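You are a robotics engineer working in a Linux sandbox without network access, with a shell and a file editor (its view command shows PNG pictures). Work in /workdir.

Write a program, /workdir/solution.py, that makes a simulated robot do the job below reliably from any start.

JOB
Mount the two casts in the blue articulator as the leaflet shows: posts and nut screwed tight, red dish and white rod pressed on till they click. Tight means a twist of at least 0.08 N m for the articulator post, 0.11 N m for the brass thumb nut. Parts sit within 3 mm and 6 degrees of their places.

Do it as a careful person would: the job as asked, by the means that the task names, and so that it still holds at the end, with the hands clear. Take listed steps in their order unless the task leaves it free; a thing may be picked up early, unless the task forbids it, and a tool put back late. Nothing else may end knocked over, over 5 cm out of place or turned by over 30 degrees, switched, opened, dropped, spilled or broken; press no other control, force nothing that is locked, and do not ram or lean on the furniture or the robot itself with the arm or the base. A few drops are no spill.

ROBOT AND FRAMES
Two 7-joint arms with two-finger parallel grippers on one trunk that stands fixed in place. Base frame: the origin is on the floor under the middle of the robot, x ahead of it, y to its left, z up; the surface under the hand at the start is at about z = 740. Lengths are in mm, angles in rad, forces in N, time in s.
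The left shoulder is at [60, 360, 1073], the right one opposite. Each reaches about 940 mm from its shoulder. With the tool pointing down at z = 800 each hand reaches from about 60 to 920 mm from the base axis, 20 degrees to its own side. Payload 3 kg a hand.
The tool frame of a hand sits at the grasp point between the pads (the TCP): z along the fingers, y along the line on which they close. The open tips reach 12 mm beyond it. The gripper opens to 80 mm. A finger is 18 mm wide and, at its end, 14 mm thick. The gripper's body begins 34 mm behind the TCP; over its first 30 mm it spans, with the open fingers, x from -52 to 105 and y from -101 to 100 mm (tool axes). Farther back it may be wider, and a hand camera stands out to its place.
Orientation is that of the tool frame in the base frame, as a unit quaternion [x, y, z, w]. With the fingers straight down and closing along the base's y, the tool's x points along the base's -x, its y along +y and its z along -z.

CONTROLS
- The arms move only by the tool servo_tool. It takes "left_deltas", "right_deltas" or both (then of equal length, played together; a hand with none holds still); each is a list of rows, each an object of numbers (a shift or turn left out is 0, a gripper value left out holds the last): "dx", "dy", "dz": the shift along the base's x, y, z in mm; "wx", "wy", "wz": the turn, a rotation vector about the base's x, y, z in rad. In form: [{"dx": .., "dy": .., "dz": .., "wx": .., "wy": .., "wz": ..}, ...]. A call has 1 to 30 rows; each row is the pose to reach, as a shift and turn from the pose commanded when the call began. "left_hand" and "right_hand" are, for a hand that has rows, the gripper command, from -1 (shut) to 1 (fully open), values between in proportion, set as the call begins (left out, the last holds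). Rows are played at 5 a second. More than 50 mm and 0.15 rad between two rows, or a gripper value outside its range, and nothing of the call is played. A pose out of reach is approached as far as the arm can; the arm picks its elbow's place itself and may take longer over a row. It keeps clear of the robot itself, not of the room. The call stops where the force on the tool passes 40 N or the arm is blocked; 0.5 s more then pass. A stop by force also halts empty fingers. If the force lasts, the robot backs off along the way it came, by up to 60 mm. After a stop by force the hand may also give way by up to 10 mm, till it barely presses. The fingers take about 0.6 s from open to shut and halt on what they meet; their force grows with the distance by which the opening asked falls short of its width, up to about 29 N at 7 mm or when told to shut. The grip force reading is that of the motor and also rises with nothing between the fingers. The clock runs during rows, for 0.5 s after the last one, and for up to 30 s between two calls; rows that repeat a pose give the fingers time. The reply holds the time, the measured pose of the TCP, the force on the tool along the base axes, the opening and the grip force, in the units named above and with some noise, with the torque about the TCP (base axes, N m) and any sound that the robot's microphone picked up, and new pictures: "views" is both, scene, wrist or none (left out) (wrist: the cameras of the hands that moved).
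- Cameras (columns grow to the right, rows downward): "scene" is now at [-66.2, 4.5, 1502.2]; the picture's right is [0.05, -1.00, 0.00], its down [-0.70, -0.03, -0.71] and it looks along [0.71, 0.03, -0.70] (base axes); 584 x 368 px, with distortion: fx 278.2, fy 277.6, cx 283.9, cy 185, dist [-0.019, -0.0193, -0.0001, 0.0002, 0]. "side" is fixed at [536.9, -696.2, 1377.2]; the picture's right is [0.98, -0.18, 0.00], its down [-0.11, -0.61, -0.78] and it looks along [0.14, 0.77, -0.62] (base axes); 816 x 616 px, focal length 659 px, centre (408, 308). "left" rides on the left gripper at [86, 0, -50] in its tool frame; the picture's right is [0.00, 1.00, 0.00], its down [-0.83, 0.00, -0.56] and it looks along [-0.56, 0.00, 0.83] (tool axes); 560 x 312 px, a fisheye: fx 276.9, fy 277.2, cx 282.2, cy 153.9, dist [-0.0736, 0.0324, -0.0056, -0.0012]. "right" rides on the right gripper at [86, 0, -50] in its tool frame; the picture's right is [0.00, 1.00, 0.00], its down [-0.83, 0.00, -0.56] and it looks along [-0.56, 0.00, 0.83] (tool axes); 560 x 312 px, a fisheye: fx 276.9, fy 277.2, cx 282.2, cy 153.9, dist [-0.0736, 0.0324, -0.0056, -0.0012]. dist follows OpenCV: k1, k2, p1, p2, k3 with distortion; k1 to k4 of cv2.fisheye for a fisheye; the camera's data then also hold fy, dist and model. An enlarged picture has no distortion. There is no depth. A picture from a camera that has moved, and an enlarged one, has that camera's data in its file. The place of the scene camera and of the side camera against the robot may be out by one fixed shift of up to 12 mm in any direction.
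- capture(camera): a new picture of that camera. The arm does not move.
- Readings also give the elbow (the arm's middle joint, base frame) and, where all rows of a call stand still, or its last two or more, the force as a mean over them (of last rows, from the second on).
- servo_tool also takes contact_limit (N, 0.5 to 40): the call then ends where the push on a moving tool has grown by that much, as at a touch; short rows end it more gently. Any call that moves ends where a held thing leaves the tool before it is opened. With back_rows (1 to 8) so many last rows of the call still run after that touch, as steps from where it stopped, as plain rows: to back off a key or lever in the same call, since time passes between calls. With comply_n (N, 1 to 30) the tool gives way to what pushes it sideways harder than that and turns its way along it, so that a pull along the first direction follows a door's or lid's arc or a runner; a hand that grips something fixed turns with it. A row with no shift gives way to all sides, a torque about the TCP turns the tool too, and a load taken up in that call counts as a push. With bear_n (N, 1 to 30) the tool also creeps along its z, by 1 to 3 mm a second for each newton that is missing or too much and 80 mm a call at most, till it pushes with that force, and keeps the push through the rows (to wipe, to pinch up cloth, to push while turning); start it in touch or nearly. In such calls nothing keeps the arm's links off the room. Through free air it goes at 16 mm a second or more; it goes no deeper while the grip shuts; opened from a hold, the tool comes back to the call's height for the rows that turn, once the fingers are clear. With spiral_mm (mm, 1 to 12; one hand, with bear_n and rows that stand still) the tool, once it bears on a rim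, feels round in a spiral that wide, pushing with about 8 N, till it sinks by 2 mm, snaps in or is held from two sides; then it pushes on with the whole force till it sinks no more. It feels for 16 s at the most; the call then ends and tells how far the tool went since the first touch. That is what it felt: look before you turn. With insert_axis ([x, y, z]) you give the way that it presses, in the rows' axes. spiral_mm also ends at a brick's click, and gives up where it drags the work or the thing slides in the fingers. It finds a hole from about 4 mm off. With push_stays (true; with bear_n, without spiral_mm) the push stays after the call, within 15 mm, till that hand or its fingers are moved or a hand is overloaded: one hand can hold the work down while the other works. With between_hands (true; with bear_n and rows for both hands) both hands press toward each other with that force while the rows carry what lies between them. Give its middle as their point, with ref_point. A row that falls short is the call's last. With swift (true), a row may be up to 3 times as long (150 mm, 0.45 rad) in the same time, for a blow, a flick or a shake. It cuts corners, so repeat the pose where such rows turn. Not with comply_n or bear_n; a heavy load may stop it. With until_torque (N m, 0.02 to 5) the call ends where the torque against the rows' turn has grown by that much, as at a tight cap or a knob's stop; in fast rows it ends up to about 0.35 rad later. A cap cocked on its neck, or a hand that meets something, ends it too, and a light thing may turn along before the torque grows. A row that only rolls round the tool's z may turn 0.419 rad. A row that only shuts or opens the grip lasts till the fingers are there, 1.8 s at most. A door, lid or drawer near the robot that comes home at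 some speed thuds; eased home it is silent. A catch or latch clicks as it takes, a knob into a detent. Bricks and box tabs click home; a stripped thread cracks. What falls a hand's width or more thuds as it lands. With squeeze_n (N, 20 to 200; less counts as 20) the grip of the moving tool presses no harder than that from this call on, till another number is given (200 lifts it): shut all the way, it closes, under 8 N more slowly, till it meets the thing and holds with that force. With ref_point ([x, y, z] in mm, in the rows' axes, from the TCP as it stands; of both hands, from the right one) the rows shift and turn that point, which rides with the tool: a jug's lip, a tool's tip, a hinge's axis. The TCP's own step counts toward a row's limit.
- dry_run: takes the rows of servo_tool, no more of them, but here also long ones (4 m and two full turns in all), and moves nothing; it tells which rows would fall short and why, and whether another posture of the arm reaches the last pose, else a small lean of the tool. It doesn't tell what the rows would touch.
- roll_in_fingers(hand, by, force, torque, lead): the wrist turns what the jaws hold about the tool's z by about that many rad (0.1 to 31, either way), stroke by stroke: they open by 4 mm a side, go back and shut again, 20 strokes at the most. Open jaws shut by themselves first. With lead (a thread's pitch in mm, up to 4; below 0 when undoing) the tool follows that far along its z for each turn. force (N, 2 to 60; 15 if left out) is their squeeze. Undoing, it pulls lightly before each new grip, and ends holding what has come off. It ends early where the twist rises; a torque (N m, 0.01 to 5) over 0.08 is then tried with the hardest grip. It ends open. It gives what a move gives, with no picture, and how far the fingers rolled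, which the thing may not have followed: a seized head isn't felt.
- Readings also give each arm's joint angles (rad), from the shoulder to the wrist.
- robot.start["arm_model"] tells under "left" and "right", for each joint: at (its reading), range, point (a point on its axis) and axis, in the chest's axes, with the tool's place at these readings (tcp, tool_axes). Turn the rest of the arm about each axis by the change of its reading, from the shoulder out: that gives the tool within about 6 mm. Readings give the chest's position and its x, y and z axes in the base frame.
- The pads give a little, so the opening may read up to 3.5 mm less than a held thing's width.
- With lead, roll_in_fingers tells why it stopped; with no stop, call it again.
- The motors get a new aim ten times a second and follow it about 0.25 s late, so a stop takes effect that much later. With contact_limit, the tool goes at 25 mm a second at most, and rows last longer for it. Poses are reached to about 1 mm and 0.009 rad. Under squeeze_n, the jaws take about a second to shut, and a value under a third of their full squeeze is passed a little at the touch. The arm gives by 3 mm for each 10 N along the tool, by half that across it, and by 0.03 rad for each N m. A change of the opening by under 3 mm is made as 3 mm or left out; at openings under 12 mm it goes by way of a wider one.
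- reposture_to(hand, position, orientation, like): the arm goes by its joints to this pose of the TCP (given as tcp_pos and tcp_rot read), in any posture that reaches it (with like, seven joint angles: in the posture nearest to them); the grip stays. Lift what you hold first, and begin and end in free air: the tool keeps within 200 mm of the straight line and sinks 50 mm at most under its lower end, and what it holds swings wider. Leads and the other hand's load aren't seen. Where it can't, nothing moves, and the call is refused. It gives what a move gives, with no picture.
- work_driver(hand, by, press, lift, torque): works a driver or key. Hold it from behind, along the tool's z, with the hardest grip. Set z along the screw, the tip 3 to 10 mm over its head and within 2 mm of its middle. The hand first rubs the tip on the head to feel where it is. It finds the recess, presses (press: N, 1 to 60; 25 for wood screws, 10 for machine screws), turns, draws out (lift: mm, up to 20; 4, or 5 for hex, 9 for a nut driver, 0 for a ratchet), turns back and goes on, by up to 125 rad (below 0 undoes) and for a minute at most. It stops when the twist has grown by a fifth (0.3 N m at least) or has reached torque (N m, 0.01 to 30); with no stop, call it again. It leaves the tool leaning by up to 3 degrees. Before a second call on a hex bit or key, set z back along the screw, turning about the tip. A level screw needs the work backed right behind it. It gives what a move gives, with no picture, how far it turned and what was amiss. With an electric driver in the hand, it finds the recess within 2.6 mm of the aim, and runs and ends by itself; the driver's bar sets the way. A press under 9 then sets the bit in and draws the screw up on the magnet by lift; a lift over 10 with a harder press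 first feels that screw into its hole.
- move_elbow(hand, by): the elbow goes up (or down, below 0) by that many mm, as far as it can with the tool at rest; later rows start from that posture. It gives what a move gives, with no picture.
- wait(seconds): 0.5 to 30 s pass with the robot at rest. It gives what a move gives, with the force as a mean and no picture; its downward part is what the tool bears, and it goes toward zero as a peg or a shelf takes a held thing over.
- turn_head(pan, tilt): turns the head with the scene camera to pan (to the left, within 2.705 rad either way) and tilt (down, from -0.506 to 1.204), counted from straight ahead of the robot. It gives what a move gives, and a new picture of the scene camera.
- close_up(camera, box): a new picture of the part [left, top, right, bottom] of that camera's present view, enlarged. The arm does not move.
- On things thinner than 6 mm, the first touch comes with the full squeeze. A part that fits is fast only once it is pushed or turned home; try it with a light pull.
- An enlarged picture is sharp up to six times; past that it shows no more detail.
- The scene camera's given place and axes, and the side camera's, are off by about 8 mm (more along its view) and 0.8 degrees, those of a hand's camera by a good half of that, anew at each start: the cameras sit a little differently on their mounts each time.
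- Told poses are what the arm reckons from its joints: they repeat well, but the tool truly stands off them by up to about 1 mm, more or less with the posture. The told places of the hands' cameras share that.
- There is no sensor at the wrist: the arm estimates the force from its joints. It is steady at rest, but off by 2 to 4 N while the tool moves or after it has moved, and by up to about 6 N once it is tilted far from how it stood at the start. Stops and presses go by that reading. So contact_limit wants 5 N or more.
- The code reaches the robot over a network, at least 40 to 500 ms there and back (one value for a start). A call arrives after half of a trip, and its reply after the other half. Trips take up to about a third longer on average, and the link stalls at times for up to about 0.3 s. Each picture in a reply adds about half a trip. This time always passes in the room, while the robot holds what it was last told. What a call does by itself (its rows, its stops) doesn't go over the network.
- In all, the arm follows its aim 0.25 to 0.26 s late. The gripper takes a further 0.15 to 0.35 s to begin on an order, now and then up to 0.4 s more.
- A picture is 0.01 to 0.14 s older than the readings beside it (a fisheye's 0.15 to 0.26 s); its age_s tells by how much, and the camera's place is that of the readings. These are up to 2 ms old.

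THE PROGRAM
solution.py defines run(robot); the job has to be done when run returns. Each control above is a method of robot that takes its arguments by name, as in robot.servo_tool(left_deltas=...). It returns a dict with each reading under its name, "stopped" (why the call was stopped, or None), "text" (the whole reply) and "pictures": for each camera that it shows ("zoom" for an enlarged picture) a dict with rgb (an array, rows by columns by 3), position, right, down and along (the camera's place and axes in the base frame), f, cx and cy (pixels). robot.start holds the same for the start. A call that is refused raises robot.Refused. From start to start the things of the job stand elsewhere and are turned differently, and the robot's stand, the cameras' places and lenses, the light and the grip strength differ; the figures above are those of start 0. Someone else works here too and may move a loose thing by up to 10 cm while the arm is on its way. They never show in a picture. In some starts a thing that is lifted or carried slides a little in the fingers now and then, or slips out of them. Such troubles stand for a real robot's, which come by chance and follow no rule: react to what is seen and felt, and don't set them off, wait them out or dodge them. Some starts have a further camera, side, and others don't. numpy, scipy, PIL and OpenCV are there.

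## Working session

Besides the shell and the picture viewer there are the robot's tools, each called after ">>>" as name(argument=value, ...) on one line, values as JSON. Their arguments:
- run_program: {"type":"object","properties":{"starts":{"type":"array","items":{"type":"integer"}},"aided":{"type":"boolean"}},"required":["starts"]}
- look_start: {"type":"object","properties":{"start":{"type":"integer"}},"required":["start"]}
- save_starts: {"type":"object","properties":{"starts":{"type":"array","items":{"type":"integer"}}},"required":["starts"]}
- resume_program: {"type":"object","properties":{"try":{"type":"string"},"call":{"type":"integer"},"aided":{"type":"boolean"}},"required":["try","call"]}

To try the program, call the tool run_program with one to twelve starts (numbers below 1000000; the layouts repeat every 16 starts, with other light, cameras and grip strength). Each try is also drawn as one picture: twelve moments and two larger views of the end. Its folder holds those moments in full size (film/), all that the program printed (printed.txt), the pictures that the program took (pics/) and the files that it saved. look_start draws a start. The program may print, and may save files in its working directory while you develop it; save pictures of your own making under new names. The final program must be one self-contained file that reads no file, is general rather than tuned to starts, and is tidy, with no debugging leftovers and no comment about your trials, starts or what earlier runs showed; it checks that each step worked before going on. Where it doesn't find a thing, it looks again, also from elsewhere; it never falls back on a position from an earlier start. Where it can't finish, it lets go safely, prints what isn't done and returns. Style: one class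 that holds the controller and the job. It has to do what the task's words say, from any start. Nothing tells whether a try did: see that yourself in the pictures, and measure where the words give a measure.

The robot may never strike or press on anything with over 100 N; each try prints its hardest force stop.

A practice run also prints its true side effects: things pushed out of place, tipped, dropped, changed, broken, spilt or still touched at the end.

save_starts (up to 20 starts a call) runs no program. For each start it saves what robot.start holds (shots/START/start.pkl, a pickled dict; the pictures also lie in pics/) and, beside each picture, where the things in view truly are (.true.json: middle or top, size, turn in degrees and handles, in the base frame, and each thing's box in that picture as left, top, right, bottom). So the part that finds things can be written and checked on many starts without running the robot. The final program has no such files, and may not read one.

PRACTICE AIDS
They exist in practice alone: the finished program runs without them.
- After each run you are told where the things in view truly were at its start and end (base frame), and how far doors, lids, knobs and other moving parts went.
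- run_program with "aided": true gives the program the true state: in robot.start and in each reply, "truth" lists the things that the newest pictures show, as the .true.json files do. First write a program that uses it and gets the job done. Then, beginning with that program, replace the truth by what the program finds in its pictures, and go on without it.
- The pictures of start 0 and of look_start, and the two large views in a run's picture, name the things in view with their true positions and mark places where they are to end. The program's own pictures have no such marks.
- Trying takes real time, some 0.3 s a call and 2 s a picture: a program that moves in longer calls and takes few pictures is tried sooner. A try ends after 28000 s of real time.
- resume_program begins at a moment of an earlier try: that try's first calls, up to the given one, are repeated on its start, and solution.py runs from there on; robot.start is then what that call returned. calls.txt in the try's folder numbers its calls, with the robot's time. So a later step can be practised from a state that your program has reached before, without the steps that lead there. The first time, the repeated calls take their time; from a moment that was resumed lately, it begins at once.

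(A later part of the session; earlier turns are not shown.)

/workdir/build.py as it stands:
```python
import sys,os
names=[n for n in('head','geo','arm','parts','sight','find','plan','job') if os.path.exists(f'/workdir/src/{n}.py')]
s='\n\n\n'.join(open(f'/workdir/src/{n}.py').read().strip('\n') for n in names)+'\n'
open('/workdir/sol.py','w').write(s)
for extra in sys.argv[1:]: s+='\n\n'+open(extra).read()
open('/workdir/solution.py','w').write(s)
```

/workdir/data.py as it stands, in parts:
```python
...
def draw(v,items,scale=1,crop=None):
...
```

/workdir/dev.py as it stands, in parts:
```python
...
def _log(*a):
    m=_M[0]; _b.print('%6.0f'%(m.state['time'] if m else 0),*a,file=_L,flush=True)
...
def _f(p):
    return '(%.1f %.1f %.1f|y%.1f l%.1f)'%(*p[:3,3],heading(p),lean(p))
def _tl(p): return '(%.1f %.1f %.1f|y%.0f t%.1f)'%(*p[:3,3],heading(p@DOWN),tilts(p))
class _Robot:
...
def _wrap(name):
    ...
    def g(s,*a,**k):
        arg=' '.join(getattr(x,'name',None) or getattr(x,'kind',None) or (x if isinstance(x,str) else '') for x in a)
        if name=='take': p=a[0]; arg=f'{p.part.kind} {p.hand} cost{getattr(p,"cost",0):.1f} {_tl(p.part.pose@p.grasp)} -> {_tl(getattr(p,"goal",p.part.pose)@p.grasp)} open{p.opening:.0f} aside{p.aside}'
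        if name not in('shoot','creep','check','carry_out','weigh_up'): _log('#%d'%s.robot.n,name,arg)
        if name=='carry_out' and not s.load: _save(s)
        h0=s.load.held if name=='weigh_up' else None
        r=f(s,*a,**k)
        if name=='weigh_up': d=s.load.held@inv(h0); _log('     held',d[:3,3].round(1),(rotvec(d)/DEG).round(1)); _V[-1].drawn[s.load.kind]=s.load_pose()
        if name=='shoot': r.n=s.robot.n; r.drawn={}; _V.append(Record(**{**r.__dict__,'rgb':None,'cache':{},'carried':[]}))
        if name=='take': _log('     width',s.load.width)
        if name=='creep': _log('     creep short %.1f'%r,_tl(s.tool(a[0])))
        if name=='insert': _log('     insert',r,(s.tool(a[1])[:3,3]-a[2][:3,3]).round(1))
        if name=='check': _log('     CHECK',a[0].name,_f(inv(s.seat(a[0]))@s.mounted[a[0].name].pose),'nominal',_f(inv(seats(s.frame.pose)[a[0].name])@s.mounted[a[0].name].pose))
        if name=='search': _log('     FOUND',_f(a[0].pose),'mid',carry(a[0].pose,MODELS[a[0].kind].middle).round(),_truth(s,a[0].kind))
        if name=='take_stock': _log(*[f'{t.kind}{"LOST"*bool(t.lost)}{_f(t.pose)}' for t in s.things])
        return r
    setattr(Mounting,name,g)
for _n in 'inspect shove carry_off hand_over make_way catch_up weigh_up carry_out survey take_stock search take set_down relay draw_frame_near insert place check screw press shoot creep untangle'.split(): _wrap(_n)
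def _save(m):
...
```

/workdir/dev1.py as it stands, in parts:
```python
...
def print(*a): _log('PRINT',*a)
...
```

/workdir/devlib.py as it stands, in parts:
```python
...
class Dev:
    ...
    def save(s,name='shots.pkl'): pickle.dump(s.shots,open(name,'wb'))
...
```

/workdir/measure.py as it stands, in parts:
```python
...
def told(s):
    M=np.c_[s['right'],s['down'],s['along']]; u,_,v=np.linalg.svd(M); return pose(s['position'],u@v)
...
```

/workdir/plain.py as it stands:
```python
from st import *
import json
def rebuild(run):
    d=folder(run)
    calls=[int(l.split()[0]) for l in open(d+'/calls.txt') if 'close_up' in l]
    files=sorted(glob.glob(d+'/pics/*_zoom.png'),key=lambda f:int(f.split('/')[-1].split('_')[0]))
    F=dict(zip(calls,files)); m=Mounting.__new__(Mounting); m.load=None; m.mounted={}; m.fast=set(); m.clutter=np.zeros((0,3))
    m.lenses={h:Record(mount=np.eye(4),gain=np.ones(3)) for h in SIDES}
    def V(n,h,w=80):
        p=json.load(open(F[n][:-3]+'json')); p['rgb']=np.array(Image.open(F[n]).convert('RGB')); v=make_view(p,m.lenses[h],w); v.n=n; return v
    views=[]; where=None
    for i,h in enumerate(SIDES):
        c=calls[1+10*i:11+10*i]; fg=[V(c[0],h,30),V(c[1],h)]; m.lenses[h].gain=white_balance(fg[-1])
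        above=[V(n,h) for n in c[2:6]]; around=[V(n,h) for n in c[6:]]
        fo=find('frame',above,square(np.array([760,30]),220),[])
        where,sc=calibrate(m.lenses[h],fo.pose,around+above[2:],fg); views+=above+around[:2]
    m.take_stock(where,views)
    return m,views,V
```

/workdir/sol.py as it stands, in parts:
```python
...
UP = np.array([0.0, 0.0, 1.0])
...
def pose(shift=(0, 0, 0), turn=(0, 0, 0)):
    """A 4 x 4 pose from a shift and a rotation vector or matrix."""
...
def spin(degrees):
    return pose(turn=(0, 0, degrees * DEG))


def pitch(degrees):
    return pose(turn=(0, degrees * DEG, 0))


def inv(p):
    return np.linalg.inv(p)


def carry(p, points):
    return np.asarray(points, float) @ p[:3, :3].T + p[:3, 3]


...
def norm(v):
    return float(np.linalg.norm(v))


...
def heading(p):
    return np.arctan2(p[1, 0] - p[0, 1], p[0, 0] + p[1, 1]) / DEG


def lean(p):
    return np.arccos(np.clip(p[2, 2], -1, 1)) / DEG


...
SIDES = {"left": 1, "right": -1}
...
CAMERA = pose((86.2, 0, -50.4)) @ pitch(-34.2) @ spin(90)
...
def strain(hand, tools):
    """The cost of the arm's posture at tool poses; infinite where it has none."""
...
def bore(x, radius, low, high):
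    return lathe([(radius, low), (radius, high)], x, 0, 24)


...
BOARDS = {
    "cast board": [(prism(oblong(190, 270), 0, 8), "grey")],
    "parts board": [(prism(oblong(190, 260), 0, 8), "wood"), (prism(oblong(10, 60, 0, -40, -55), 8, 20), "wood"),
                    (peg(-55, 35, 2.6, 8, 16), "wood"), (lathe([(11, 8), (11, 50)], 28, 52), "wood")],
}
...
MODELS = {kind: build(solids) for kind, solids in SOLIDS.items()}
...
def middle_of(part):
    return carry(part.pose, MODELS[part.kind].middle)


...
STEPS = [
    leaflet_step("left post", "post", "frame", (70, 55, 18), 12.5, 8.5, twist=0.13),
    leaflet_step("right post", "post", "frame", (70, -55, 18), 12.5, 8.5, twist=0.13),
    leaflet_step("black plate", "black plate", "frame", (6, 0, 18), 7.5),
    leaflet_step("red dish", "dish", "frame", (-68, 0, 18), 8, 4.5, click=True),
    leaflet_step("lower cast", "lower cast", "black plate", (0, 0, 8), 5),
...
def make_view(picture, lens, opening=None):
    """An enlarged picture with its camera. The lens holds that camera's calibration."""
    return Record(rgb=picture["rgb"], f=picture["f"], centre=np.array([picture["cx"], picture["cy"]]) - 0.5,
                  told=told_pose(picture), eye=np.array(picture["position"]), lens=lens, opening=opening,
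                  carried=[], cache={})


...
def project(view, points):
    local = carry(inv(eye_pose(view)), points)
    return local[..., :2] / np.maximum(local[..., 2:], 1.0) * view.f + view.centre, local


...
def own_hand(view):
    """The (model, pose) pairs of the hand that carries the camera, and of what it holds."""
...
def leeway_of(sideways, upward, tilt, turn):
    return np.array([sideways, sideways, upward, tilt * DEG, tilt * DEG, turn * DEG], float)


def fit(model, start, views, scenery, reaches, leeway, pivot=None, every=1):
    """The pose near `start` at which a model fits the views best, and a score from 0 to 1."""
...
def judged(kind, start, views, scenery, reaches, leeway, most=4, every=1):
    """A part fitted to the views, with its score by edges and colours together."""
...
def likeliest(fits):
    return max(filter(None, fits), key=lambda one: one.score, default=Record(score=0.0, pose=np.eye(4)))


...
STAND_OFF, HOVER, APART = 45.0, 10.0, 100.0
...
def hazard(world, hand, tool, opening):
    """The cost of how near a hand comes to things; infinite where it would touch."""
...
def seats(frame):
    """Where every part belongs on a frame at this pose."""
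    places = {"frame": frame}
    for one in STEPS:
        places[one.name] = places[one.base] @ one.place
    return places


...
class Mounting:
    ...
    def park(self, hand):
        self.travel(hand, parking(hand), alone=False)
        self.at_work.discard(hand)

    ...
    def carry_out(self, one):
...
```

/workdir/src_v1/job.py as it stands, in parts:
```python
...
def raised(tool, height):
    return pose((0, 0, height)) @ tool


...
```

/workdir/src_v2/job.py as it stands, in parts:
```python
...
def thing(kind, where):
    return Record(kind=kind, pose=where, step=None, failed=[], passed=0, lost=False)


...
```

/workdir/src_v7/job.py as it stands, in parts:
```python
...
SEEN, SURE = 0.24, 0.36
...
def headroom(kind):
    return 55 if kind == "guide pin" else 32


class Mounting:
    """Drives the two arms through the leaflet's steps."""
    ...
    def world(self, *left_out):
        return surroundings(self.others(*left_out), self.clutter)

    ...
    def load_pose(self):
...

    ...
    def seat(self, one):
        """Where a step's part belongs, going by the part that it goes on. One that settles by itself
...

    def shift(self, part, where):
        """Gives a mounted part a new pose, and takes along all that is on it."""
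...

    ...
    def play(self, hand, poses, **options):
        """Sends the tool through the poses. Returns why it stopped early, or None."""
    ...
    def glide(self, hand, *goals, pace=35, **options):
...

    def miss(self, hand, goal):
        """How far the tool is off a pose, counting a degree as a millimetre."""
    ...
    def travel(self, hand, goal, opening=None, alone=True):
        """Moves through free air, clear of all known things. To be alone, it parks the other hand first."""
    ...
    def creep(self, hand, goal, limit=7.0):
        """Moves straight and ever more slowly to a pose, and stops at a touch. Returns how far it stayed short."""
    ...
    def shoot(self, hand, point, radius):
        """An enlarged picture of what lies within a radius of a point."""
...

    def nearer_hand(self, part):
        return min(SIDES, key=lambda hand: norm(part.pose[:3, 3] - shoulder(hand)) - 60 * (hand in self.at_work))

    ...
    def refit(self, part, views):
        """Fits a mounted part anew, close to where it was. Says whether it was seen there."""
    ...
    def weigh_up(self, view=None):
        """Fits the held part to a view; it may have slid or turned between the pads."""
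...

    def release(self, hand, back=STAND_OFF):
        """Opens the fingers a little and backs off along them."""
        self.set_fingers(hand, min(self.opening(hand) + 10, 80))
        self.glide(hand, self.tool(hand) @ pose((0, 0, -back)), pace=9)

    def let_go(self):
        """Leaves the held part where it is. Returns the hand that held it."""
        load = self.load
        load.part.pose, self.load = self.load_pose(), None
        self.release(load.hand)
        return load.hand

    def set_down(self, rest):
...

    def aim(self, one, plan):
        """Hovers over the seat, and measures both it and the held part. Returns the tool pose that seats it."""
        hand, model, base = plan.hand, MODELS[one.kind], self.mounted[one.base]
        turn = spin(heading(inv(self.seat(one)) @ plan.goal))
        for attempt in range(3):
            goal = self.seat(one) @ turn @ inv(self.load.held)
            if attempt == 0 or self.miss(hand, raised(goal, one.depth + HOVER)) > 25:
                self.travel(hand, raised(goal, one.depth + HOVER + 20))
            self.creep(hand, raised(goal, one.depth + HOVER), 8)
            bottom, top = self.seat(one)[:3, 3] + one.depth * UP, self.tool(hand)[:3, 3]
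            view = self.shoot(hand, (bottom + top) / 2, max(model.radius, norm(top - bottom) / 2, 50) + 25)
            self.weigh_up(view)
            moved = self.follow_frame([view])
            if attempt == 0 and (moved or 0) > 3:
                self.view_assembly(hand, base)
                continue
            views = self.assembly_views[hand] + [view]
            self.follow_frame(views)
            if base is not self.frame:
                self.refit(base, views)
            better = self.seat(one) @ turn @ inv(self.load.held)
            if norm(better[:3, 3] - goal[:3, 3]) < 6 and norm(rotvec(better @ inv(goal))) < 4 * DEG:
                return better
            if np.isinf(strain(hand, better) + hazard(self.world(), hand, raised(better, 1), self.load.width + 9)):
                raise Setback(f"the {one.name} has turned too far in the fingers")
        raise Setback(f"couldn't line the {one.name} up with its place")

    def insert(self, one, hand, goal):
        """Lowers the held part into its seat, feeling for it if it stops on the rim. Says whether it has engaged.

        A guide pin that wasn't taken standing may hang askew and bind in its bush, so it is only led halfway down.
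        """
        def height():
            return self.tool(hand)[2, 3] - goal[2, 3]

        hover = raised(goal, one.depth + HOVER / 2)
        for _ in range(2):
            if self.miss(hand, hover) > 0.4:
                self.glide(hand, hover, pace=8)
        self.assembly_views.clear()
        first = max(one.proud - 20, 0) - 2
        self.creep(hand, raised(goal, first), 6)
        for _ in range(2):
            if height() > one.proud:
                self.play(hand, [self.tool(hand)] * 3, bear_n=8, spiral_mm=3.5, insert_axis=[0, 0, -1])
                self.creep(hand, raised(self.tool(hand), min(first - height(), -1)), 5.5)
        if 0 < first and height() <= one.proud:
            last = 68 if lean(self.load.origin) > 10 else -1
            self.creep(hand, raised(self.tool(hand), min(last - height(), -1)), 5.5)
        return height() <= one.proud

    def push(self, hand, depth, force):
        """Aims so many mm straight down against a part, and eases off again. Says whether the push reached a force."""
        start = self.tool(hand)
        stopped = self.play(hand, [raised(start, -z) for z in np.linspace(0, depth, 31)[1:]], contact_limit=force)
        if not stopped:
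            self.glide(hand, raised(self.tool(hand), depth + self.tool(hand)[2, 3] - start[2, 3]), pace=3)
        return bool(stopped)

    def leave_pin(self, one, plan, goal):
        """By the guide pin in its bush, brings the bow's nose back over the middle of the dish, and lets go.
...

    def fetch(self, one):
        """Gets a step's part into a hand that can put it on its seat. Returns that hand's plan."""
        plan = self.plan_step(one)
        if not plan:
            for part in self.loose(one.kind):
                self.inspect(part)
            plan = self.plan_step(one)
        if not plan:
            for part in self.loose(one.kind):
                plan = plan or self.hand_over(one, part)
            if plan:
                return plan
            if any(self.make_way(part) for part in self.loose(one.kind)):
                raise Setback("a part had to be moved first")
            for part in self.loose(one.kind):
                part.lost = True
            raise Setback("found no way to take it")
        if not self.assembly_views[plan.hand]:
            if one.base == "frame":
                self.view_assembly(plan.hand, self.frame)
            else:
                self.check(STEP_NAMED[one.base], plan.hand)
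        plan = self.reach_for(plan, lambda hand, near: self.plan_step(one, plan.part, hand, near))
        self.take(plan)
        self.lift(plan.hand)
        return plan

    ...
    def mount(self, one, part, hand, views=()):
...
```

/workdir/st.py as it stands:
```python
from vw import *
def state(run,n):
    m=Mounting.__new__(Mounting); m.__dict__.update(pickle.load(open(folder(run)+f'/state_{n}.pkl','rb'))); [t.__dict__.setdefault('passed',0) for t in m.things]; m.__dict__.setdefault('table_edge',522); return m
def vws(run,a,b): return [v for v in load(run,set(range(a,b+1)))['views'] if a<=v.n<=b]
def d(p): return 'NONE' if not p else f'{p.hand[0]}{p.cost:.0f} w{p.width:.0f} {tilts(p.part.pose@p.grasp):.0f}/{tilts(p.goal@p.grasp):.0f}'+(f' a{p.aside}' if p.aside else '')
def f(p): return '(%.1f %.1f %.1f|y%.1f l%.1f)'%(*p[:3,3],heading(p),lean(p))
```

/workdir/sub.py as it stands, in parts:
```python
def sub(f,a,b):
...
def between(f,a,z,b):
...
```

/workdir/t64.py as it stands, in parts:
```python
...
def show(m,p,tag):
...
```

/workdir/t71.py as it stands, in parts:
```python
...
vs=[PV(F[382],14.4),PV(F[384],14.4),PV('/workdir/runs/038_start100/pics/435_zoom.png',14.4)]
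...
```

View /workdir/m.png

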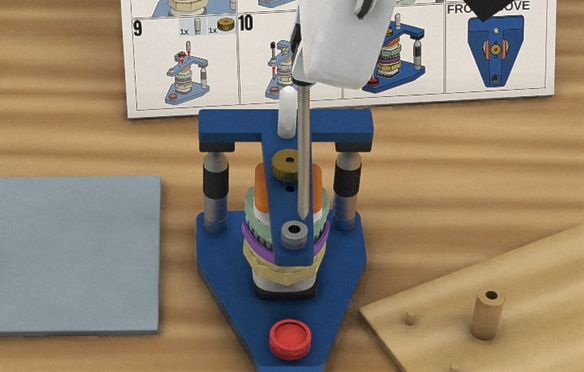

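```bash
cd /workdir; sed -n '/^def plan_carry/,/^def plan_lift/p' src/plan.py; sed -n '/^def plan_handover/,/^def /p' src/plan.py; grep -n "headroom" src/*.py | cut -c1-150; sed -n '/^def alike/,/^def /p' src/*.py; sed -n '/^def judged/,/^def likeliest/p' src/find.py; grep -n "^PALM\|^FINGER" src/*.py
```

```text
def plan_carry(part, goals, before, after, hands=tuple(SIDES), limit=40.0, near=None, taker=None):
    """The best hand, grasp and goal by which to carry a part from one world into another, or None.

    It prefers to begin near a given tool pose. A taker is the other hand, in the part's axes, that is to get the part.
    """
    options = grasps(part.kind, part.pose)
    if not options:
        return None
    tools = np.array([option.tool for option in options])
    picks, puts = part.pose @ tools, np.array(goals)[:, None] @ tools
    cost = np.array([option.cost for option in options]) + (tilts(picks) / 30) ** 2 + tilts(puts) / 10
    cost += (3 - np.einsum("gnij,nij->gn", puts[..., :3, :3], picks[:, :3, :3])) / 8
    cost[(tilts(puts) > (100 if taker else 75)) | grounded(before, picks) | grounded(after, puts)] = np.inf
    if near is not None:
        cost += 3 * (np.einsum("nij,ij->n", picks[:, :3, :3], near[:3, :3]) < 2.985)
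    for tool in part.failed:
        cost += 10 * (np.einsum("nij,ij->n", picks[:, :3, :3], tool[:3, :3]) > 2.8)
    cost = np.array([cost + strain(hand, picks) + strain(hand, puts) for hand in hands])
    before, after = nearby(before, part.pose[:3, 3], 300), nearby(after, goals[0][:3, 3], 300)
    best, at_pick = None, {}
    for h, g, n in zip(*np.unravel_index(np.argsort(cost, axis=None)[:20000], cost.shape)):
        if cost[h, g, n] > limit:
            break
        hand, width = hands[h], options[n].width
        if (h, n) not in at_pick:
            at_pick[h, n] = (np.inf, 0, 0)
            if not pinches(part.kind, options[n]) or taker and not apart(taker, options[n]):
                continue
            at_pick[h, n] = min((hazard(before, hand, picks[n] @ pose((0, aside, 0)), opening) + extra, opening, aside)
                                for opening, aside, extra in approaches(part, width))
        risk, opening, aside = at_pick[h, n]
        if cost[h, g, n] + 0.6 * risk > limit:
            continue
        risk += hazard(after, hand, puts[g, n], width + 9)
        if cost[h, g, n] + risk < (best.cost if best else limit):
            best = Record(part=part, hand=hand, grasp=options[n].tool, width=width, opening=opening, aside=aside,
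                          goal=goals[g], cost=cost[h, g, n] + risk)
            limit = cost[h, g, n] + 0.6 * risk
    return best


def alike(kind, goal):
    """The poses in which a part is in a goal just as well."""
    return [goal @ spin(turn) for turn in range(0, 360, PERIOD[kind] or 30)]


def plan_lift(part, world, hands=tuple(SIDES), near=None):
def plan_handover(part, goals, before, after, hands=tuple(SIDES), near=None):
    """How one hand can lift a toppled part and hold it out, for the other to take it to a goal, or None."""
    best, middle = None, np.r_[goals[0][:2, 3], TABLE]
    at_goal = nearby(after, middle, 300)
    for giver in hands:
        taker, takes = OTHER[giver], {}
        for grasp in sorted(grasps(part.kind, goals[0]), key=lambda one: one.cost + tilts(one.tool) / 10):
            way = (grasp.width, *np.rint(grasp.tool[:3, 1:3] * (1, 3)).flat)
            if way not in takes and len(takes) < 14 and tilts(grasp.tool) < 50 and pinches(part.kind, grasp):
                costs = [strain(taker, goal @ grasp.tool) for goal in goals]
                costs = [cost + hazard(at_goal, taker, goal @ grasp.tool, grasp.width + 9) if cost < 20 else np.inf
                         for cost, goal in zip(costs, goals)]
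                if min(costs) < 25:
                    takes[way] = Record(part=part, hand=taker, grasp=grasp.tool, width=grasp.width, aside=0,
                                        opening=min(grasp.width + 14, 80), goal=goals[np.argmin(costs)],
                                        cost=grasp.cost + tilts(grasp.tool) / 10 + min(costs))
        turns = [spin(azimuth * SIDES[taker]) @ pitch(-tilt) @ DOWN @ spin(roll)
                 for azimuth in (-90, -60) for tilt in (90, 65, 40) for roll in range(0, 360, 45)]
        for shift in ((0, -170, 190), (0, 170, 190), (0, -170, 260), (0, 170, 260), (0, 0, 310)):
            world = nearby(after, middle + shift, 400)
            tools = [tool for tool in pose(middle + shift) @ np.array(turns) if strain(taker, tool) < 3
                     and np.isfinite(strain(taker, tool @ pose((0, 0, -APART))))
                     and clearance(world, taker, tool, 80) > 18]
            for then in takes.values() if tools else ():
                cloud = np.r_[hand_cloud(then.grasp, then.opening), hand_cloud(then.grasp, then.width)]
                extra = then.cost + shift[2] / 40
                plan = plan_carry(part, [tool @ inv(then.grasp) for tool in tools], before, after, (giver,),
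                                  (best.cost if best else 65) - extra, near, surroundings([], cloud))
                load = plan and Record(kind=part.kind, held=inv(plan.grasp))
                if plan and clearance(world, giver, plan.goal @ plan.grasp, 80, load) > 15:
                    best, plan.cost, plan.then = plan, plan.cost + extra, then
    return best


def seats(frame):
src/job.py:13:def headroom(kind):
src/job.py:436:        way = (where[:3, 2] if lean(where) < 8 else UP) * headroom(self.load.kind)
src/job.py:482:        self.travel(hand, raised(rest @ inv(self.load.held), headroom(self.load.kind)))
src/job.py:484:        self.glide(hand, raised(rest @ inv(self.load.held), headroom(self.load.kind) - 6), pace=8)
def alike(kind, goal):
    """The poses in which a part is in a goal just as well."""
    return [goal @ spin(turn) for turn in range(0, 360, PERIOD[kind] or 30)]


def plan_lift(part, world, hands=tuple(SIDES), near=None):
def judged(kind, start, views, scenery, reaches, leeway, most=4, every=1):
    """A part fitted to the views, with its score by edges and colours together."""
    model = MODELS[kind]
    views = views_of(views, carry(start, model.middle), most)
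    where, edges = fit(model, start, views, scenery, reaches, leeway, every=every)
    colours = 1.0 if kind in BOARDS else agreement(model, where, views, scenery)
    if kind == "fallen pin":
        colours = np.sqrt(colours * agreement(MODELS["guide pin"], where, views, scenery))
    return Record(pose=where, edges=edges, score=edges * colours * (0.8 if lean(where) > 120 else 1.0))


def supported(model, where, scenery):
    """Whether a part's middle is about over the places at which it nearly touches the ground or the scenery."""
    points = carry(where, model.coarse) - 6 * UP
    middle, touching = points.mean(0), points[:, 2] < TABLE + 8
    for other, place in scenery:
        if norm(carry(place, other.middle) - middle) < other.radius + model.radius:
            touching |= paint_at(other, carry(inv(place), points)) > 0
    feet, margin = np.float32(points[touching, :2]), max(12, 0.33 * model.radius)
    return len(feet) > 0 and cv2.pointPolygonTest(cv2.convexHull(feet), middle[:2], True) > -margin


def best_fit(kind, starts, views, scenery):
    """Fits many rough poses coarsely and ever fewer of them finely. Returns the best, or None."""
    flat = kind == "frame" or kind in BOARDS
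    stages = (((10, 6), 3, 3, 8), ((5, 3), 3, 2, 3), ((3, 2, 1.5), 4, 1, 1))
    fits = []
    for reaches, most, every, keep in stages:
        leeway = leeway_of(6, 1, 0.2, 10) if flat else leeway_of(6, 4, 6, 10)
        fits = [judged(kind, start, views, scenery, reaches, leeway, most, every) for start in starts]
        for one in fits:
            one.score *= 1 if flat or supported(MODELS[kind], one.pose, scenery) else 0.6
        fits = sorted(fits, key=lambda one: -one.score)[:keep]
        starts = [one.pose for one in fits]
    return fits[0] if fits else None


def find(kind, views, area, scenery, unusual=False, floors=(0,)):
    """The best pose of a part in an area, away from the things already known there, or None."""
    middle = MODELS[kind].middle
    known = [(carry(where, model.middle), (model.high - model.low)[:2].min() / 2) for model, where in scenery
             if model is MODELS[kind] or min(floors) == 0 and kind not in BOARDS]
    starts = []
    for group in guesses(kind, views, area, unusual, floors):
        places = []
        for guess in group:
            place = carry(guess, middle)
            taken = any(norm((place - other)[:2]) < size < 40 for other, size in known)
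            if not taken and len(places) < (8 if unusual else 26) and sum(norm(place - p) < 30 for p in places) < 18:
                starts.append(guess)
                places.append(place)
    return best_fit(kind, starts, views, scenery)


def find_any_way(kind, views, area, scenery, floors=(0,), enough=0.28):
    """Like find, but unless a usual way of lying fits well enough it also tries the part tilted and toppled."""
    middle = MODELS[kind].middle
    usual = likeliest([find(kind, views, area, scenery, False, floors)])
    if usual.score > enough and abs(wrap(lean(usual.pose), 90)) < 4 or kind == "frame" or kind in BOARDS:
        return usual
    if usual.score > 0.25:
        area = square(carry(usual.pose, middle), MODELS[kind].radius + 30)
    other = likeliest([find(kind, views, area, scenery, True, floors)])
    best = other if other.score > 1.05 * usual.score else usual
    for _ in range(2):
        if 0.05 < best.score < 0.42:
            turns = [best.pose[:3, 2] * yaw * DEG for yaw in range(0, PERIOD[kind], 15)]
            turns += [spin(way)[:3, 0] * tilt * DEG for way in range(0, 360, 60) for tilt in (18, 40)]
            starts = [nudge(best.pose, np.r_[0, 0, 0, turn], carry(best.pose, middle)) for turn in turns]
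            other = best_fit(kind, starts, views, scenery)
            if other.score < 1.05 * best.score:
                break
            best = other
    return best


def likeliest(fits):
src/arm.py:105:FINGER = build(finger_solids(), cell=1.0)
src/arm.py:106:PALM = build([(prism(oblong(44, 202), -100, -34), "white")], spacing=6, cell=2.0)
```

```bash
cd /workdir && diff src_v6/job.py src/job.py; sed -n '/^def leaflet_step/,/^STEPS/p' src/parts.py
```

```text
7c7
< ATTEMPTS = 12
---
> ATTEMPTS = 16
471a472
>         """Leaves the held part where it is. Returns the hand that held it."""
474a476
>         return load.hand
539c541
<         """Pushes a part out of a tight place with the tips of the shut fingers. Says whether it could."""
---
>         """Pushes a part out of a tight place with a fingertip. Says whether it could."""
543c545
<             self.travel(plan.hand, plan.start @ pose((0, 0, -STAND_OFF)), 0)
---
>             self.travel(plan.hand, plan.start @ pose((0, 0, -STAND_OFF)), plan.opening)
547c549
<                 self.creep(plan.hand, plan.end, 6)
---
>                 self.creep(plan.hand, plan.end, 11)
635c637,640
<         """Lowers the held part into its seat, feeling for it if it stops on the rim. Says whether it has engaged."""
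---
>         """Lowers the held part into its seat, feeling for it if it stops on the rim. Says whether it has engaged.
> 
>         A guide pin that wasn't taken standing may hang askew and bind in its bush, so it is only led halfway down.
>         """
651c656,657
<             self.creep(hand, raised(self.tool(hand), -1 - height()), 5.5)
---
>             last = 68 if lean(self.load.origin) > 10 else -1
>             self.creep(hand, raised(self.tool(hand), min(last - height(), -1)), 5.5)
662,664c668,682
<     def straighten(self, one, hand):
<         """With the guide pin held in its bush, brings the bow's nose back over the middle of the dish."""
<         across = self.frame.pose[:3, 1]
---
>     def leave_pin(self, one, plan, goal):
>         """By the guide pin in its bush, brings the bow's nose back over the middle of the dish, and lets go.
>         A pin that isn't down yet is first let slide the rest of the way, and taken again. Returns the hand."""
>         part, hand = plan.part, plan.hand
>         if self.tool(hand)[2, 3] > goal[2, 3] + 6:
>             self.let_go()
>             part.pose = self.seat(one)
>             self.mount(one, part, hand)
>             plan = plan_lift(part, self.world())
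>             if not plan:
>                 return hand
>             hand = plan.hand
>             self.travel(hand, part.pose @ plan.grasp @ pose((0, 0, -STAND_OFF)), plan.opening)
>             self.take(plan)
>         self.load, across = None, self.frame.pose[:3, 1]
667a686,689
>         self.release(hand)
>         self.assembly_views.clear()
>         part.pose = self.seat(one)
>         return hand
718,723c740,741
<         if one.kind == "guide pin" and self.tool(plan.hand)[2, 3] < goal[2, 3] + 6:
<             self.straighten(one, plan.hand)
<         self.let_go()
<         if one.kind == "guide pin":
<             plan.part.pose = self.seat(one)
<         self.mount(one, plan.part, plan.hand, [self.shoot(plan.hand, middle_of(plan.part), 110)])
---
>         hand = self.leave_pin(one, plan, goal) if one.kind == "guide pin" else self.let_go()
>         self.mount(one, plan.part, hand, [self.shoot(hand, middle_of(plan.part), 110)])
809a828,838
>         if not self.undone():
>             self.review()
> 
>     def review(self):
>         """Looks once more whether what was made fast on the bow is still there."""
>         bow = self.mounted["bow"]
>         hand = self.nearer_hand(bow)
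>         views = self.view_assembly(hand, bow)
>         for one in STEPS:
>             if one.base == "bow" and one.name in self.fast:
>                 self.check(one, hand, views)
def leaflet_step(name, kind, base, place, depth, proud=2.5, twist=0.0, click=False):
    """A part's place in the axes of its base, how deep it goes on there, how far it may stand proud
    once it has engaged, and how it is made fast."""
    return Record(name=name, kind=kind, base=base, place=pose(place), depth=depth, proud=proud,
                  twist=twist, click=click)


STEPS = [
```

```bash
cd /workdir && cp -r src src_v7b && cp src_v6/job.py /tmp/job6.py && cat > e28.py <<'EOF'
from sub import *
old=open('/tmp/job6.py').read()
straighten=old[old.index('    def straighten'):old.index('    def fetch')]
between('job','    def leave_pin','    def fetch',straighten)
sub('job','''        """Leaves the held part where it is. Returns the hand that held it."""
''','')
sub('job','''        self.release(load.hand)
        return load.hand
''','''        self.release(load.hand)
''')
sub('job','''        hand = self.leave_pin(one, plan, goal) if one.kind == "guide pin" else self.let_go()
        self.mount(one, plan.part, hand, [self.shoot(hand, middle_of(plan.part), 110)])
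''','''        if one.kind == "guide pin" and self.tool(plan.hand)[2, 3] < goal[2, 3] + 6:
            self.straighten(one, plan.hand)
        self.let_go()
        if one.kind == "guide pin":
            plan.part.pose = self.seat(one)
        self.mount(one, plan.part, plan.hand, [self.shoot(plan.hand, middle_of(plan.part), 110)])
''')
sub('job','return 55 if kind','return 70 if kind')
sub('job','''    def nearer_hand(''','''    def glance(self, point):
        """An enlarged picture from the head's camera, set right by the frame and the bow. None if they don't show."""
        lens = self.lenses["scene"]
        middle = project(make_view(self.robot.capture(camera="scene")["pictures"]["scene"], lens), point)[0]
        box = [int(v) for v in np.r_[middle - 48, middle + 48]]
        view = make_view(self.robot.close_up(camera="scene", box=box)["pictures"]["zoom"], lens)
        for name, reaches, leeway in (("frame", (36, 24, 16, 8, 4, 2, 1.5), leeway_of(20, 20, 1.5, 1.5)),
                                      ("bow", (4, 2, 1.5), leeway_of(2, 2, 0.2, 0.2))):
            part = self.mounted[name]
            where, score = fit(MODELS[name], part.pose, [view], self.scenery(part), reaches, leeway)
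            if score < SEEN:
                return None
            view.told = part.pose @ inv(where) @ view.told
        return view

    def nearer_hand(''')
sub('job','''    def release(self''','''    def sight_pin(self, own, head):
        """Fits the held guide pin to the head's view as well, as its own hand can't see it swing toward its camera."""
        load, tool, model = self.load, self.tool(self.load.hand), MODELS[self.load.kind]
        own.carried = []
        scenery, pivot = self.scenery() + own_hand(own), tool @ pose((0, 0, 2.5))
        fits = []
        for turn in (0, 2, -2, 4, -4, 6, -6, 8, -8):
            start = pivot @ pitch(turn) @ inv(pivot) @ self.load_pose()
            where = fit(model, start, [own, head], scenery, (3, 2, 1.5, 1), leeway_of(1, 1, 2, 1), pivot)[0]
            score = fit(model, where, [head], scenery, (1,), leeway_of(0.3, 0.3, 0.3, 0.3))[1]
            fits.append(Record(pose=where, score=score - abs(turn) / 200))
        if likeliest(fits).score > SEEN:
            load.held = inv(tool) @ likeliest(fits).pose
        own.carried = [(model, self.load_pose())]

    def release(self''')
between('job','    def aim(self','            self.weigh_up(view)','''    def aim(self, one, plan):
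        """Hovers over the seat, and measures both it and the held part. Returns the tool pose that seats it."""
        hand, model, base = plan.hand, MODELS[one.kind], self.mounted[one.base]
        turn, hover = spin(heading(inv(self.seat(one)) @ plan.goal)), one.depth + HOVER
        if one.kind == "guide pin":
            turn, hover = plan_side_on(self.seat(one), self.load, self.world()), hover + 15
        for attempt in range(3):
            goal = self.seat(one) @ turn @ inv(self.load.held)
            if attempt == 0 or self.miss(hand, raised(goal, hover)) > 25:
                self.travel(hand, raised(goal, hover + 20))
            self.creep(hand, raised(goal, hover), 8)
            bottom, top = self.seat(one)[:3, 3] + one.depth * UP, self.tool(hand)[:3, 3]
            view = self.shoot(hand, (bottom + top) / 2, max(model.radius, norm(top - bottom) / 2, 50) + 25)
''')
sub('job','''                self.refit(base, views)
            better =''','''                self.refit(base, views)
            head = self.glance(bottom) if one.kind == "guide pin" else None
            if head:
                self.sight_pin(view, head)
            better =''')
between('job','    def insert(self','    def push(self','''    def insert(self, one, hand, goal):
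        """Lowers the held part into its seat, feeling for it if it stops on the rim. Says whether it has engaged."""
        def height():
            return self.tool(hand)[2, 3] - goal[2, 3]

        hover = raised(goal, one.depth + HOVER / 2)
        for _ in range(2):
            if self.miss(hand, hover) > 0.4:
                self.glide(hand, hover, pace=8)
        self.assembly_views.clear()
        if one.kind == "guide pin":
            return self.thread_pin(one, hand, goal)
        self.creep(hand, raised(goal, -2), 6)
        for _ in range(2):
            if height() > one.proud:
                self.play(hand, [self.tool(hand)] * 3, bear_n=8, spiral_mm=3.5, insert_axis=[0, 0, -1])
                self.creep(hand, raised(self.tool(hand), min(-2 - height(), -1)), 5.5)
        return height() <= one.proud

    def thread_pin(self, one, hand, goal):
        """Leads the guide pin down through its bush, unless its tip misses the bore. Says whether it went in.
        The bow tips under a push too light to feel, so it is looked at once the tip is just in."""
        bow = self.mounted[one.base]
        if self.creep(hand, raised(goal, one.proud), 6) > 3:
            return False
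        views = [self.shoot(hand, middle_of(bow), 100)]
        found = judged("bow", bow.pose, views, self.scenery(bow), (12, 8, 5, 3, 2, 1.5), leeway_of(2, 4, 8, 2))
        if lean(found.pose) > 4:
            return False
        self.creep(hand, raised(goal, -1), 5.5)
        return True

''')
sub('plan','''def plan_lift(''','''def plan_side_on(seat, load, world):
    """The turn of a round part on its seat at which the hand's camera sees it most from the side of the head's."""
    def cost(turn):
        tool = seat @ turn @ inv(load.held)
        return strain(load.hand, tool) + hazard(world, load.hand, tool, load.width + 9) + 15 * tool[1, 1] ** 2

    return min((spin(turn) for turn in range(0, 360, 15)), key=cost)


def plan_lift(''')
EOF
python e28.py && python build.py; cat > t72.py <<'EOF'
from t71 import *
m=Mounting.__new__(Mounting); m.lenses=dict(lenses,scene=Record(mount=np.eye(4),gain=np.ones(3))); m.state={}
fr=pose((646.3,-73.7,740))@spin(0); fr,s=fit(MODELS['frame'],fr,bowviews+vs[:2],[],(4,3,2,1.5),leeway_of(3,.7,.1,3)); print(f(fr),s)
m.things=[thing('frame',fr)]; m.things[0].step='frame'; m.mounted={'frame':m.things[0]}
S=seats(fr)
for one in STEPS[:-1]:
    t=thing(one.kind,S[one.name]); t.step=one.name; m.things.append(t); m.mounted[one.name]=t
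m.shift(m.mounted['bow'],bow)
def pic(file):
    p=json.load(open(file[:-3]+'json')); p['rgb']=np.array(Image.open(file).convert('RGB')); return p
d9='/workdir/runs/039_start100/pics/'
m.robot=Record(capture=lambda camera:{'pictures':{'scene':pic(d9+'437_scene.png')}},close_up=lambda camera,box:(print(box),{'pictures':{'zoom':pic(d9+'438_zoom.png')}})[1])
own=vs[2]; own.told=pose((0,0,5))@own.told; tool=own.told@inv(CAMERA); m.tool=lambda h:tool
p0=pose((578.3,-72.8,894.1)); p0=p0@pose(turn=Rotation.align_vectors([[579.2-578.3,-71.3+72.8,141]],[[0,0,1]])[0].as_matrix())
m.load=Record(part=thing('guide pin',p0),kind='guide pin',held=inv(tool)@p0,width=14.4,hand='right')
if __name__=='__main__':
    import sol
    f0=sol.fit
    def fl(model,start,views,*a,**k):
        r=f0(model,start,views,*a,**k); print('  fit',len(views),f(r[0]),'%.2f'%r[1]); return r
    sol.fit=fl
    head=m.glance(carry(bow,(-74,0,34)))
    m.sight_pin(own,head); p=m.load_pose(); print(f(p),carry(p,(0,0,70.5)).round(1),carry(p,(0,0,141)).round(1))
    im=draw(head,[('guide pin',p),('bow',bow),('frame',fr)]); im.resize((im.width*2,im.height*2)).save('m.png')
EOF
python t72.py
```

```text
bow (652.2 -72.8 850.1|y-0.9 l0.8) 0.4934842129693229 bush [577.74269995 -71.60436186 883.08590093]
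(646.3 -73.5 739.5|y0.6 l0.1) 0.3037244553580217
[261, 131, 357, 227]
  fit 1 (649.5 -75.6 730.4|y0.6 l0.5) 0.69
  fit 1 (652.8 -72.2 850.5|y-0.8 l0.8) 0.61
  fit 2 (578.2 -77.7 893.8|y0.1 l3.0) 0.66
  fit 1 (578.1 -77.7 893.7|y0.2 l3.0) 0.72
  fit 2 (578.2 -77.7 893.8|y0.2 l3.0) 0.66
  fit 1 (578.1 -77.7 893.7|y0.2 l3.0) 0.72
  fit 2 (578.5 -68.3 893.4|y-0.1 l1.0) 0.43
  fit 1 (578.5 -68.3 893.4|y-0.1 l1.0) 0.26
  fit 2 (578.0 -80.7 893.8|y0.2 l4.5) 0.52
  fit 1 (578.0 -80.8 893.8|y0.2 l4.7) 0.46
  fit 2 (578.5 -68.1 893.4|y-0.1 l1.1) 0.43
  fit 1 (578.5 -68.1 893.3|y-0.1 l1.0) 0.26
  fit 2 (577.9 -89.0 894.8|y0.4 l7.6) 0.42
  fit 1 (577.9 -89.1 894.7|y0.4 l7.7) 0.34
  fit 2 (578.7 -61.0 893.5|y-0.3 l4.0) 0.38
  fit 1 (578.7 -61.0 893.5|y-0.3 l4.0) 0.17
  fit 2 (577.5 -92.6 895.1|y0.5 l9.3) 0.36
  fit 1 (577.4 -92.8 895.0|y0.5 l9.4) 0.27
  fit 2 (579.0 -55.3 893.9|y-0.4 l6.4) 0.36
  fit 1 (579.0 -55.2 894.0|y-0.4 l6.5) 0.18
(578.2 -77.7 893.8|y0.1 l3.0) [578.7 -74.  964.2] [ 579.2  -70.4 1034.6]
```

View /workdir/m.png

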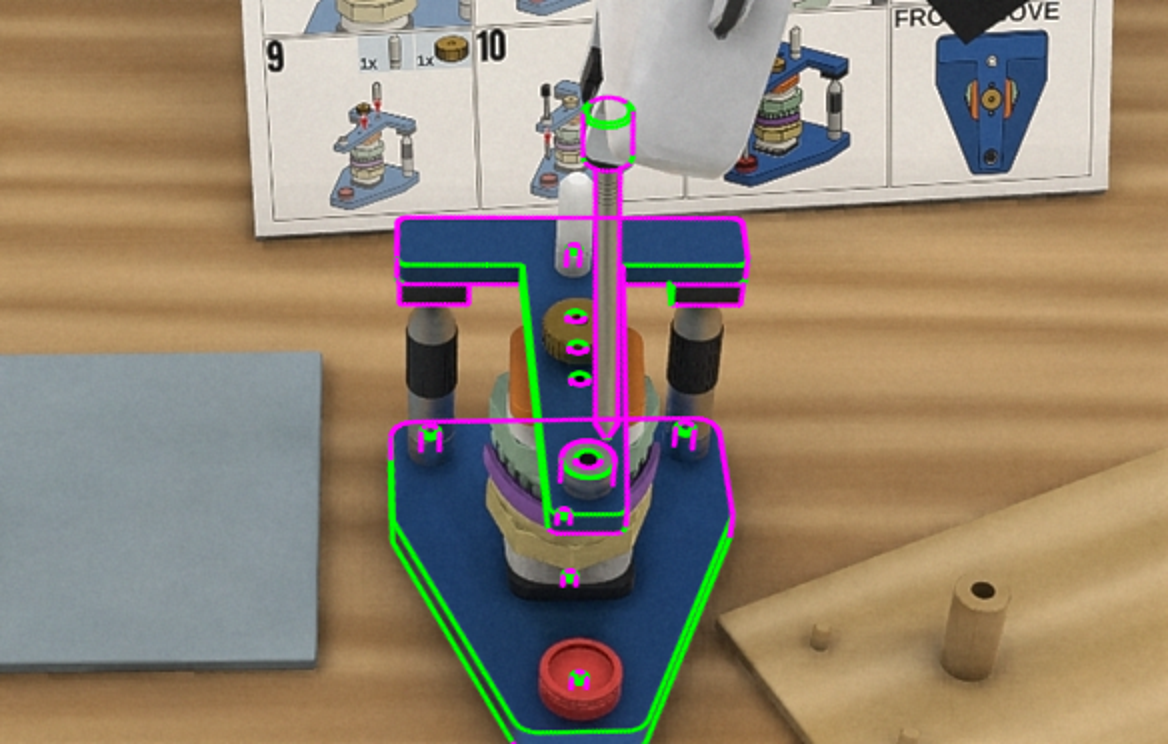

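```bash
cd /workdir && cat > mk100.py <<'EOF'
from plain import *
import t72
m,views,V=rebuild('37:100')
o=t72.m
m.things=[t for t in m.things if t.kind in BOARDS]+o.things+[o.load.part]
m.mounted=o.mounted; m.fast={s.name for s in STEPS if s.twist or s.click}
m.lenses['scene']=Record(mount=np.eye(4),gain=np.ones(3))
m.load=o.load; m.load.origin=pose((730,-254,748)); m.load.tried=[]
m.at_work={'right'}; m.clicked=False; m.frame_is_near=True; m.setbacks=Counter()
pickle.dump(m.__dict__,open('st100.pkl','wb')); print([(t.kind,f(t.pose)) for t in m.things if t.kind in BOARDS])
EOF
python mk100.py | tail -1; cat > probe.py <<'EOF'
def run(robot):
    R=_Robot(robot); m=Mounting.__new__(Mounting); m.__dict__.update(_p.load(open('/workdir/st100.pkl','rb')))
    m.robot=R; m.state=dict(robot.start); m.assembly_views=defaultdict(list); _M[0]=m; m.survey=lambda:None
    m.fisheyes={h:robot.capture(camera=h)['pictures'][h] for h in SIDES}
    one=STEPS[-1]; plan=Record(hand='right',part=m.load.part,goal=m.seat(one)); m.fetch=lambda one:plan
    aim=m.aim; first=[raised(m.tool('right'),-121.8)]
    def aim1(one,plan):
        g=first.pop() if first else aim(one,plan)
        _log('AIM',_tl(g),'pin',_f(m.load_pose()),[(t['name'][:12],t['centre'],t['tilt']) for t in m.state.get('truth') or [] if 'pin' in t['name'] or 'bow' in t['name']]); return g
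    m.aim=aim1
    try: m.carry_out(one); m.park('right')
    except Exception: _log(_tb.format_exc())
    _p.dump(dict(views=_V,things=m.things),open('views.pkl','wb'))
EOF
python - <<'EOF'
s=open('/workdir/dev.py').read()
if 'sight_pin' not in s:
    s=s.replace("h0=s.load.held if name=='weigh_up' else None","h0=s.load.held if name in('weigh_up','sight_pin') else None")
    s=s.replace("        if name=='shoot':","        if name=='sight_pin': _log('     SIGHT tip moved',(s.load_pose()[:3,3]-(s.tool(s.load.hand)@h0)[:3,3]).round(1),_f(s.load_pose())); _V[-1].drawn.update({'guide pin':s.load_pose(),'bow':s.mounted['bow'].pose})\n        if name=='glance' and not r: _log('     GLANCE NONE')\n        if name=='shoot' or name=='glance' and r:")
    s=s.replace("'inspect shove","'glance sight_pin review inspect shove")
    s=s.replace("    if 0:\n","    if _sys._getframe(1).f_code.co_name in('glance','sight_pin') and len(views)==1: _log('       g %.2f'%r[1],_f(r[0]))\n    if 0:\n")
    open('/workdir/dev.py','w').write(s)
EOF
python build.py dev.py probe.py
```

```text
[('cast board', '(700.1 165.3 739.1|y-180.0 l0.1)'), ('parts board', '(703.6 -304.9 738.9|y0.3 l0.2)')]
```

>>> resume_program(try="037_start100", call=386)

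```text
start 100: the program ran to its end; ended at 1191 s after 30 calls; force stops 0; side effects: none; picture: runs/040_start100/film.png
truly, at the start (base frame, mm): blue articulator frame middle [737.0, -74.0, 755.0], turned -88.0 degrees; black mounting plate middle [652.0, 73.0, 754.0], turned -90.0 degrees; yellow lower cast middle [652.0, 160.0, 769.0], turned -90.0 degrees; purple bite record middle [642.0, 262.0, 753.0], turned -2.0 degrees; green upper cast middle [748.0, 243.0, 769.0], turned 89.0 degrees; orange mounting plate middle [750.0, 157.0, 765.0], turned -90.0 degrees; blue articulator bow middle [715.0, -377.0, 765.0], turned -92.0 degrees; guide pin middle [730.0, -254.0, 819.0], turned -90.0 degrees; articulator post middle [702.0, -204.0, 800.0], turned -90.0 degrees; articulator post middle [764.0, -204.0, 800.0], turned -90.0 degrees; red guide dish middle [813.0, 270.0, 746.0], turned 66.0 degrees; brass thumb nut middle [612.0, -229.0, 755.0], turned 156.0 degrees; white rest rod middle [664.0, -246.0, 755.0], turned -55.0 degrees; grey cast board middle [700.0, 165.0, 744.0], turned -90.0 degrees; address label middle [659.0, -530.0, 815.0], turned -90.0 degrees; wooden parts board middle [702.0, -304.0, 765.0], turned -90.0 degrees
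truly, at the end (base frame, mm): blue articulator frame middle [646.0, -74.0, 755.0], turned -90.0 degrees; black mounting plate middle [652.0, -74.0, 764.0], turned -90.0 degrees; yellow lower cast middle [649.0, -74.0, 787.0], turned -90.0 degrees; purple bite record middle [641.0, -74.0, 810.0], turned -90.0 degrees; green upper cast middle [649.0, -73.0, 833.0], turned -91.0 degrees; orange mounting plate middle [651.0, -74.0, 867.0], turned -92.0 degrees; blue articulator bow middle [646.0, -74.0, 868.0], turned -90.0 degrees; guide pin middle [577.0, -74.0, 839.0], turned -87.0 degrees; articulator post middle [716.0, -128.0, 811.0], turned -87.0 degrees; articulator post middle [716.0, -18.0, 810.0], turned -85.0 degrees; red guide dish middle [578.0, -74.0, 764.0], turned 67.0 degrees; brass thumb nut middle [651.0, -74.0, 880.0], turned 129.0 degrees; white rest rod middle [699.0, -74.0, 895.0], turned 111.0 degrees; address label middle [659.0, -530.0, 815.0], turned -90.0 degrees; label feeder middle [691.0, -530.0, 777.0], turned -90.0 degrees; folded teal t-shirt middle [692.0, 437.0, 792.0], turned -90.0 degrees
```

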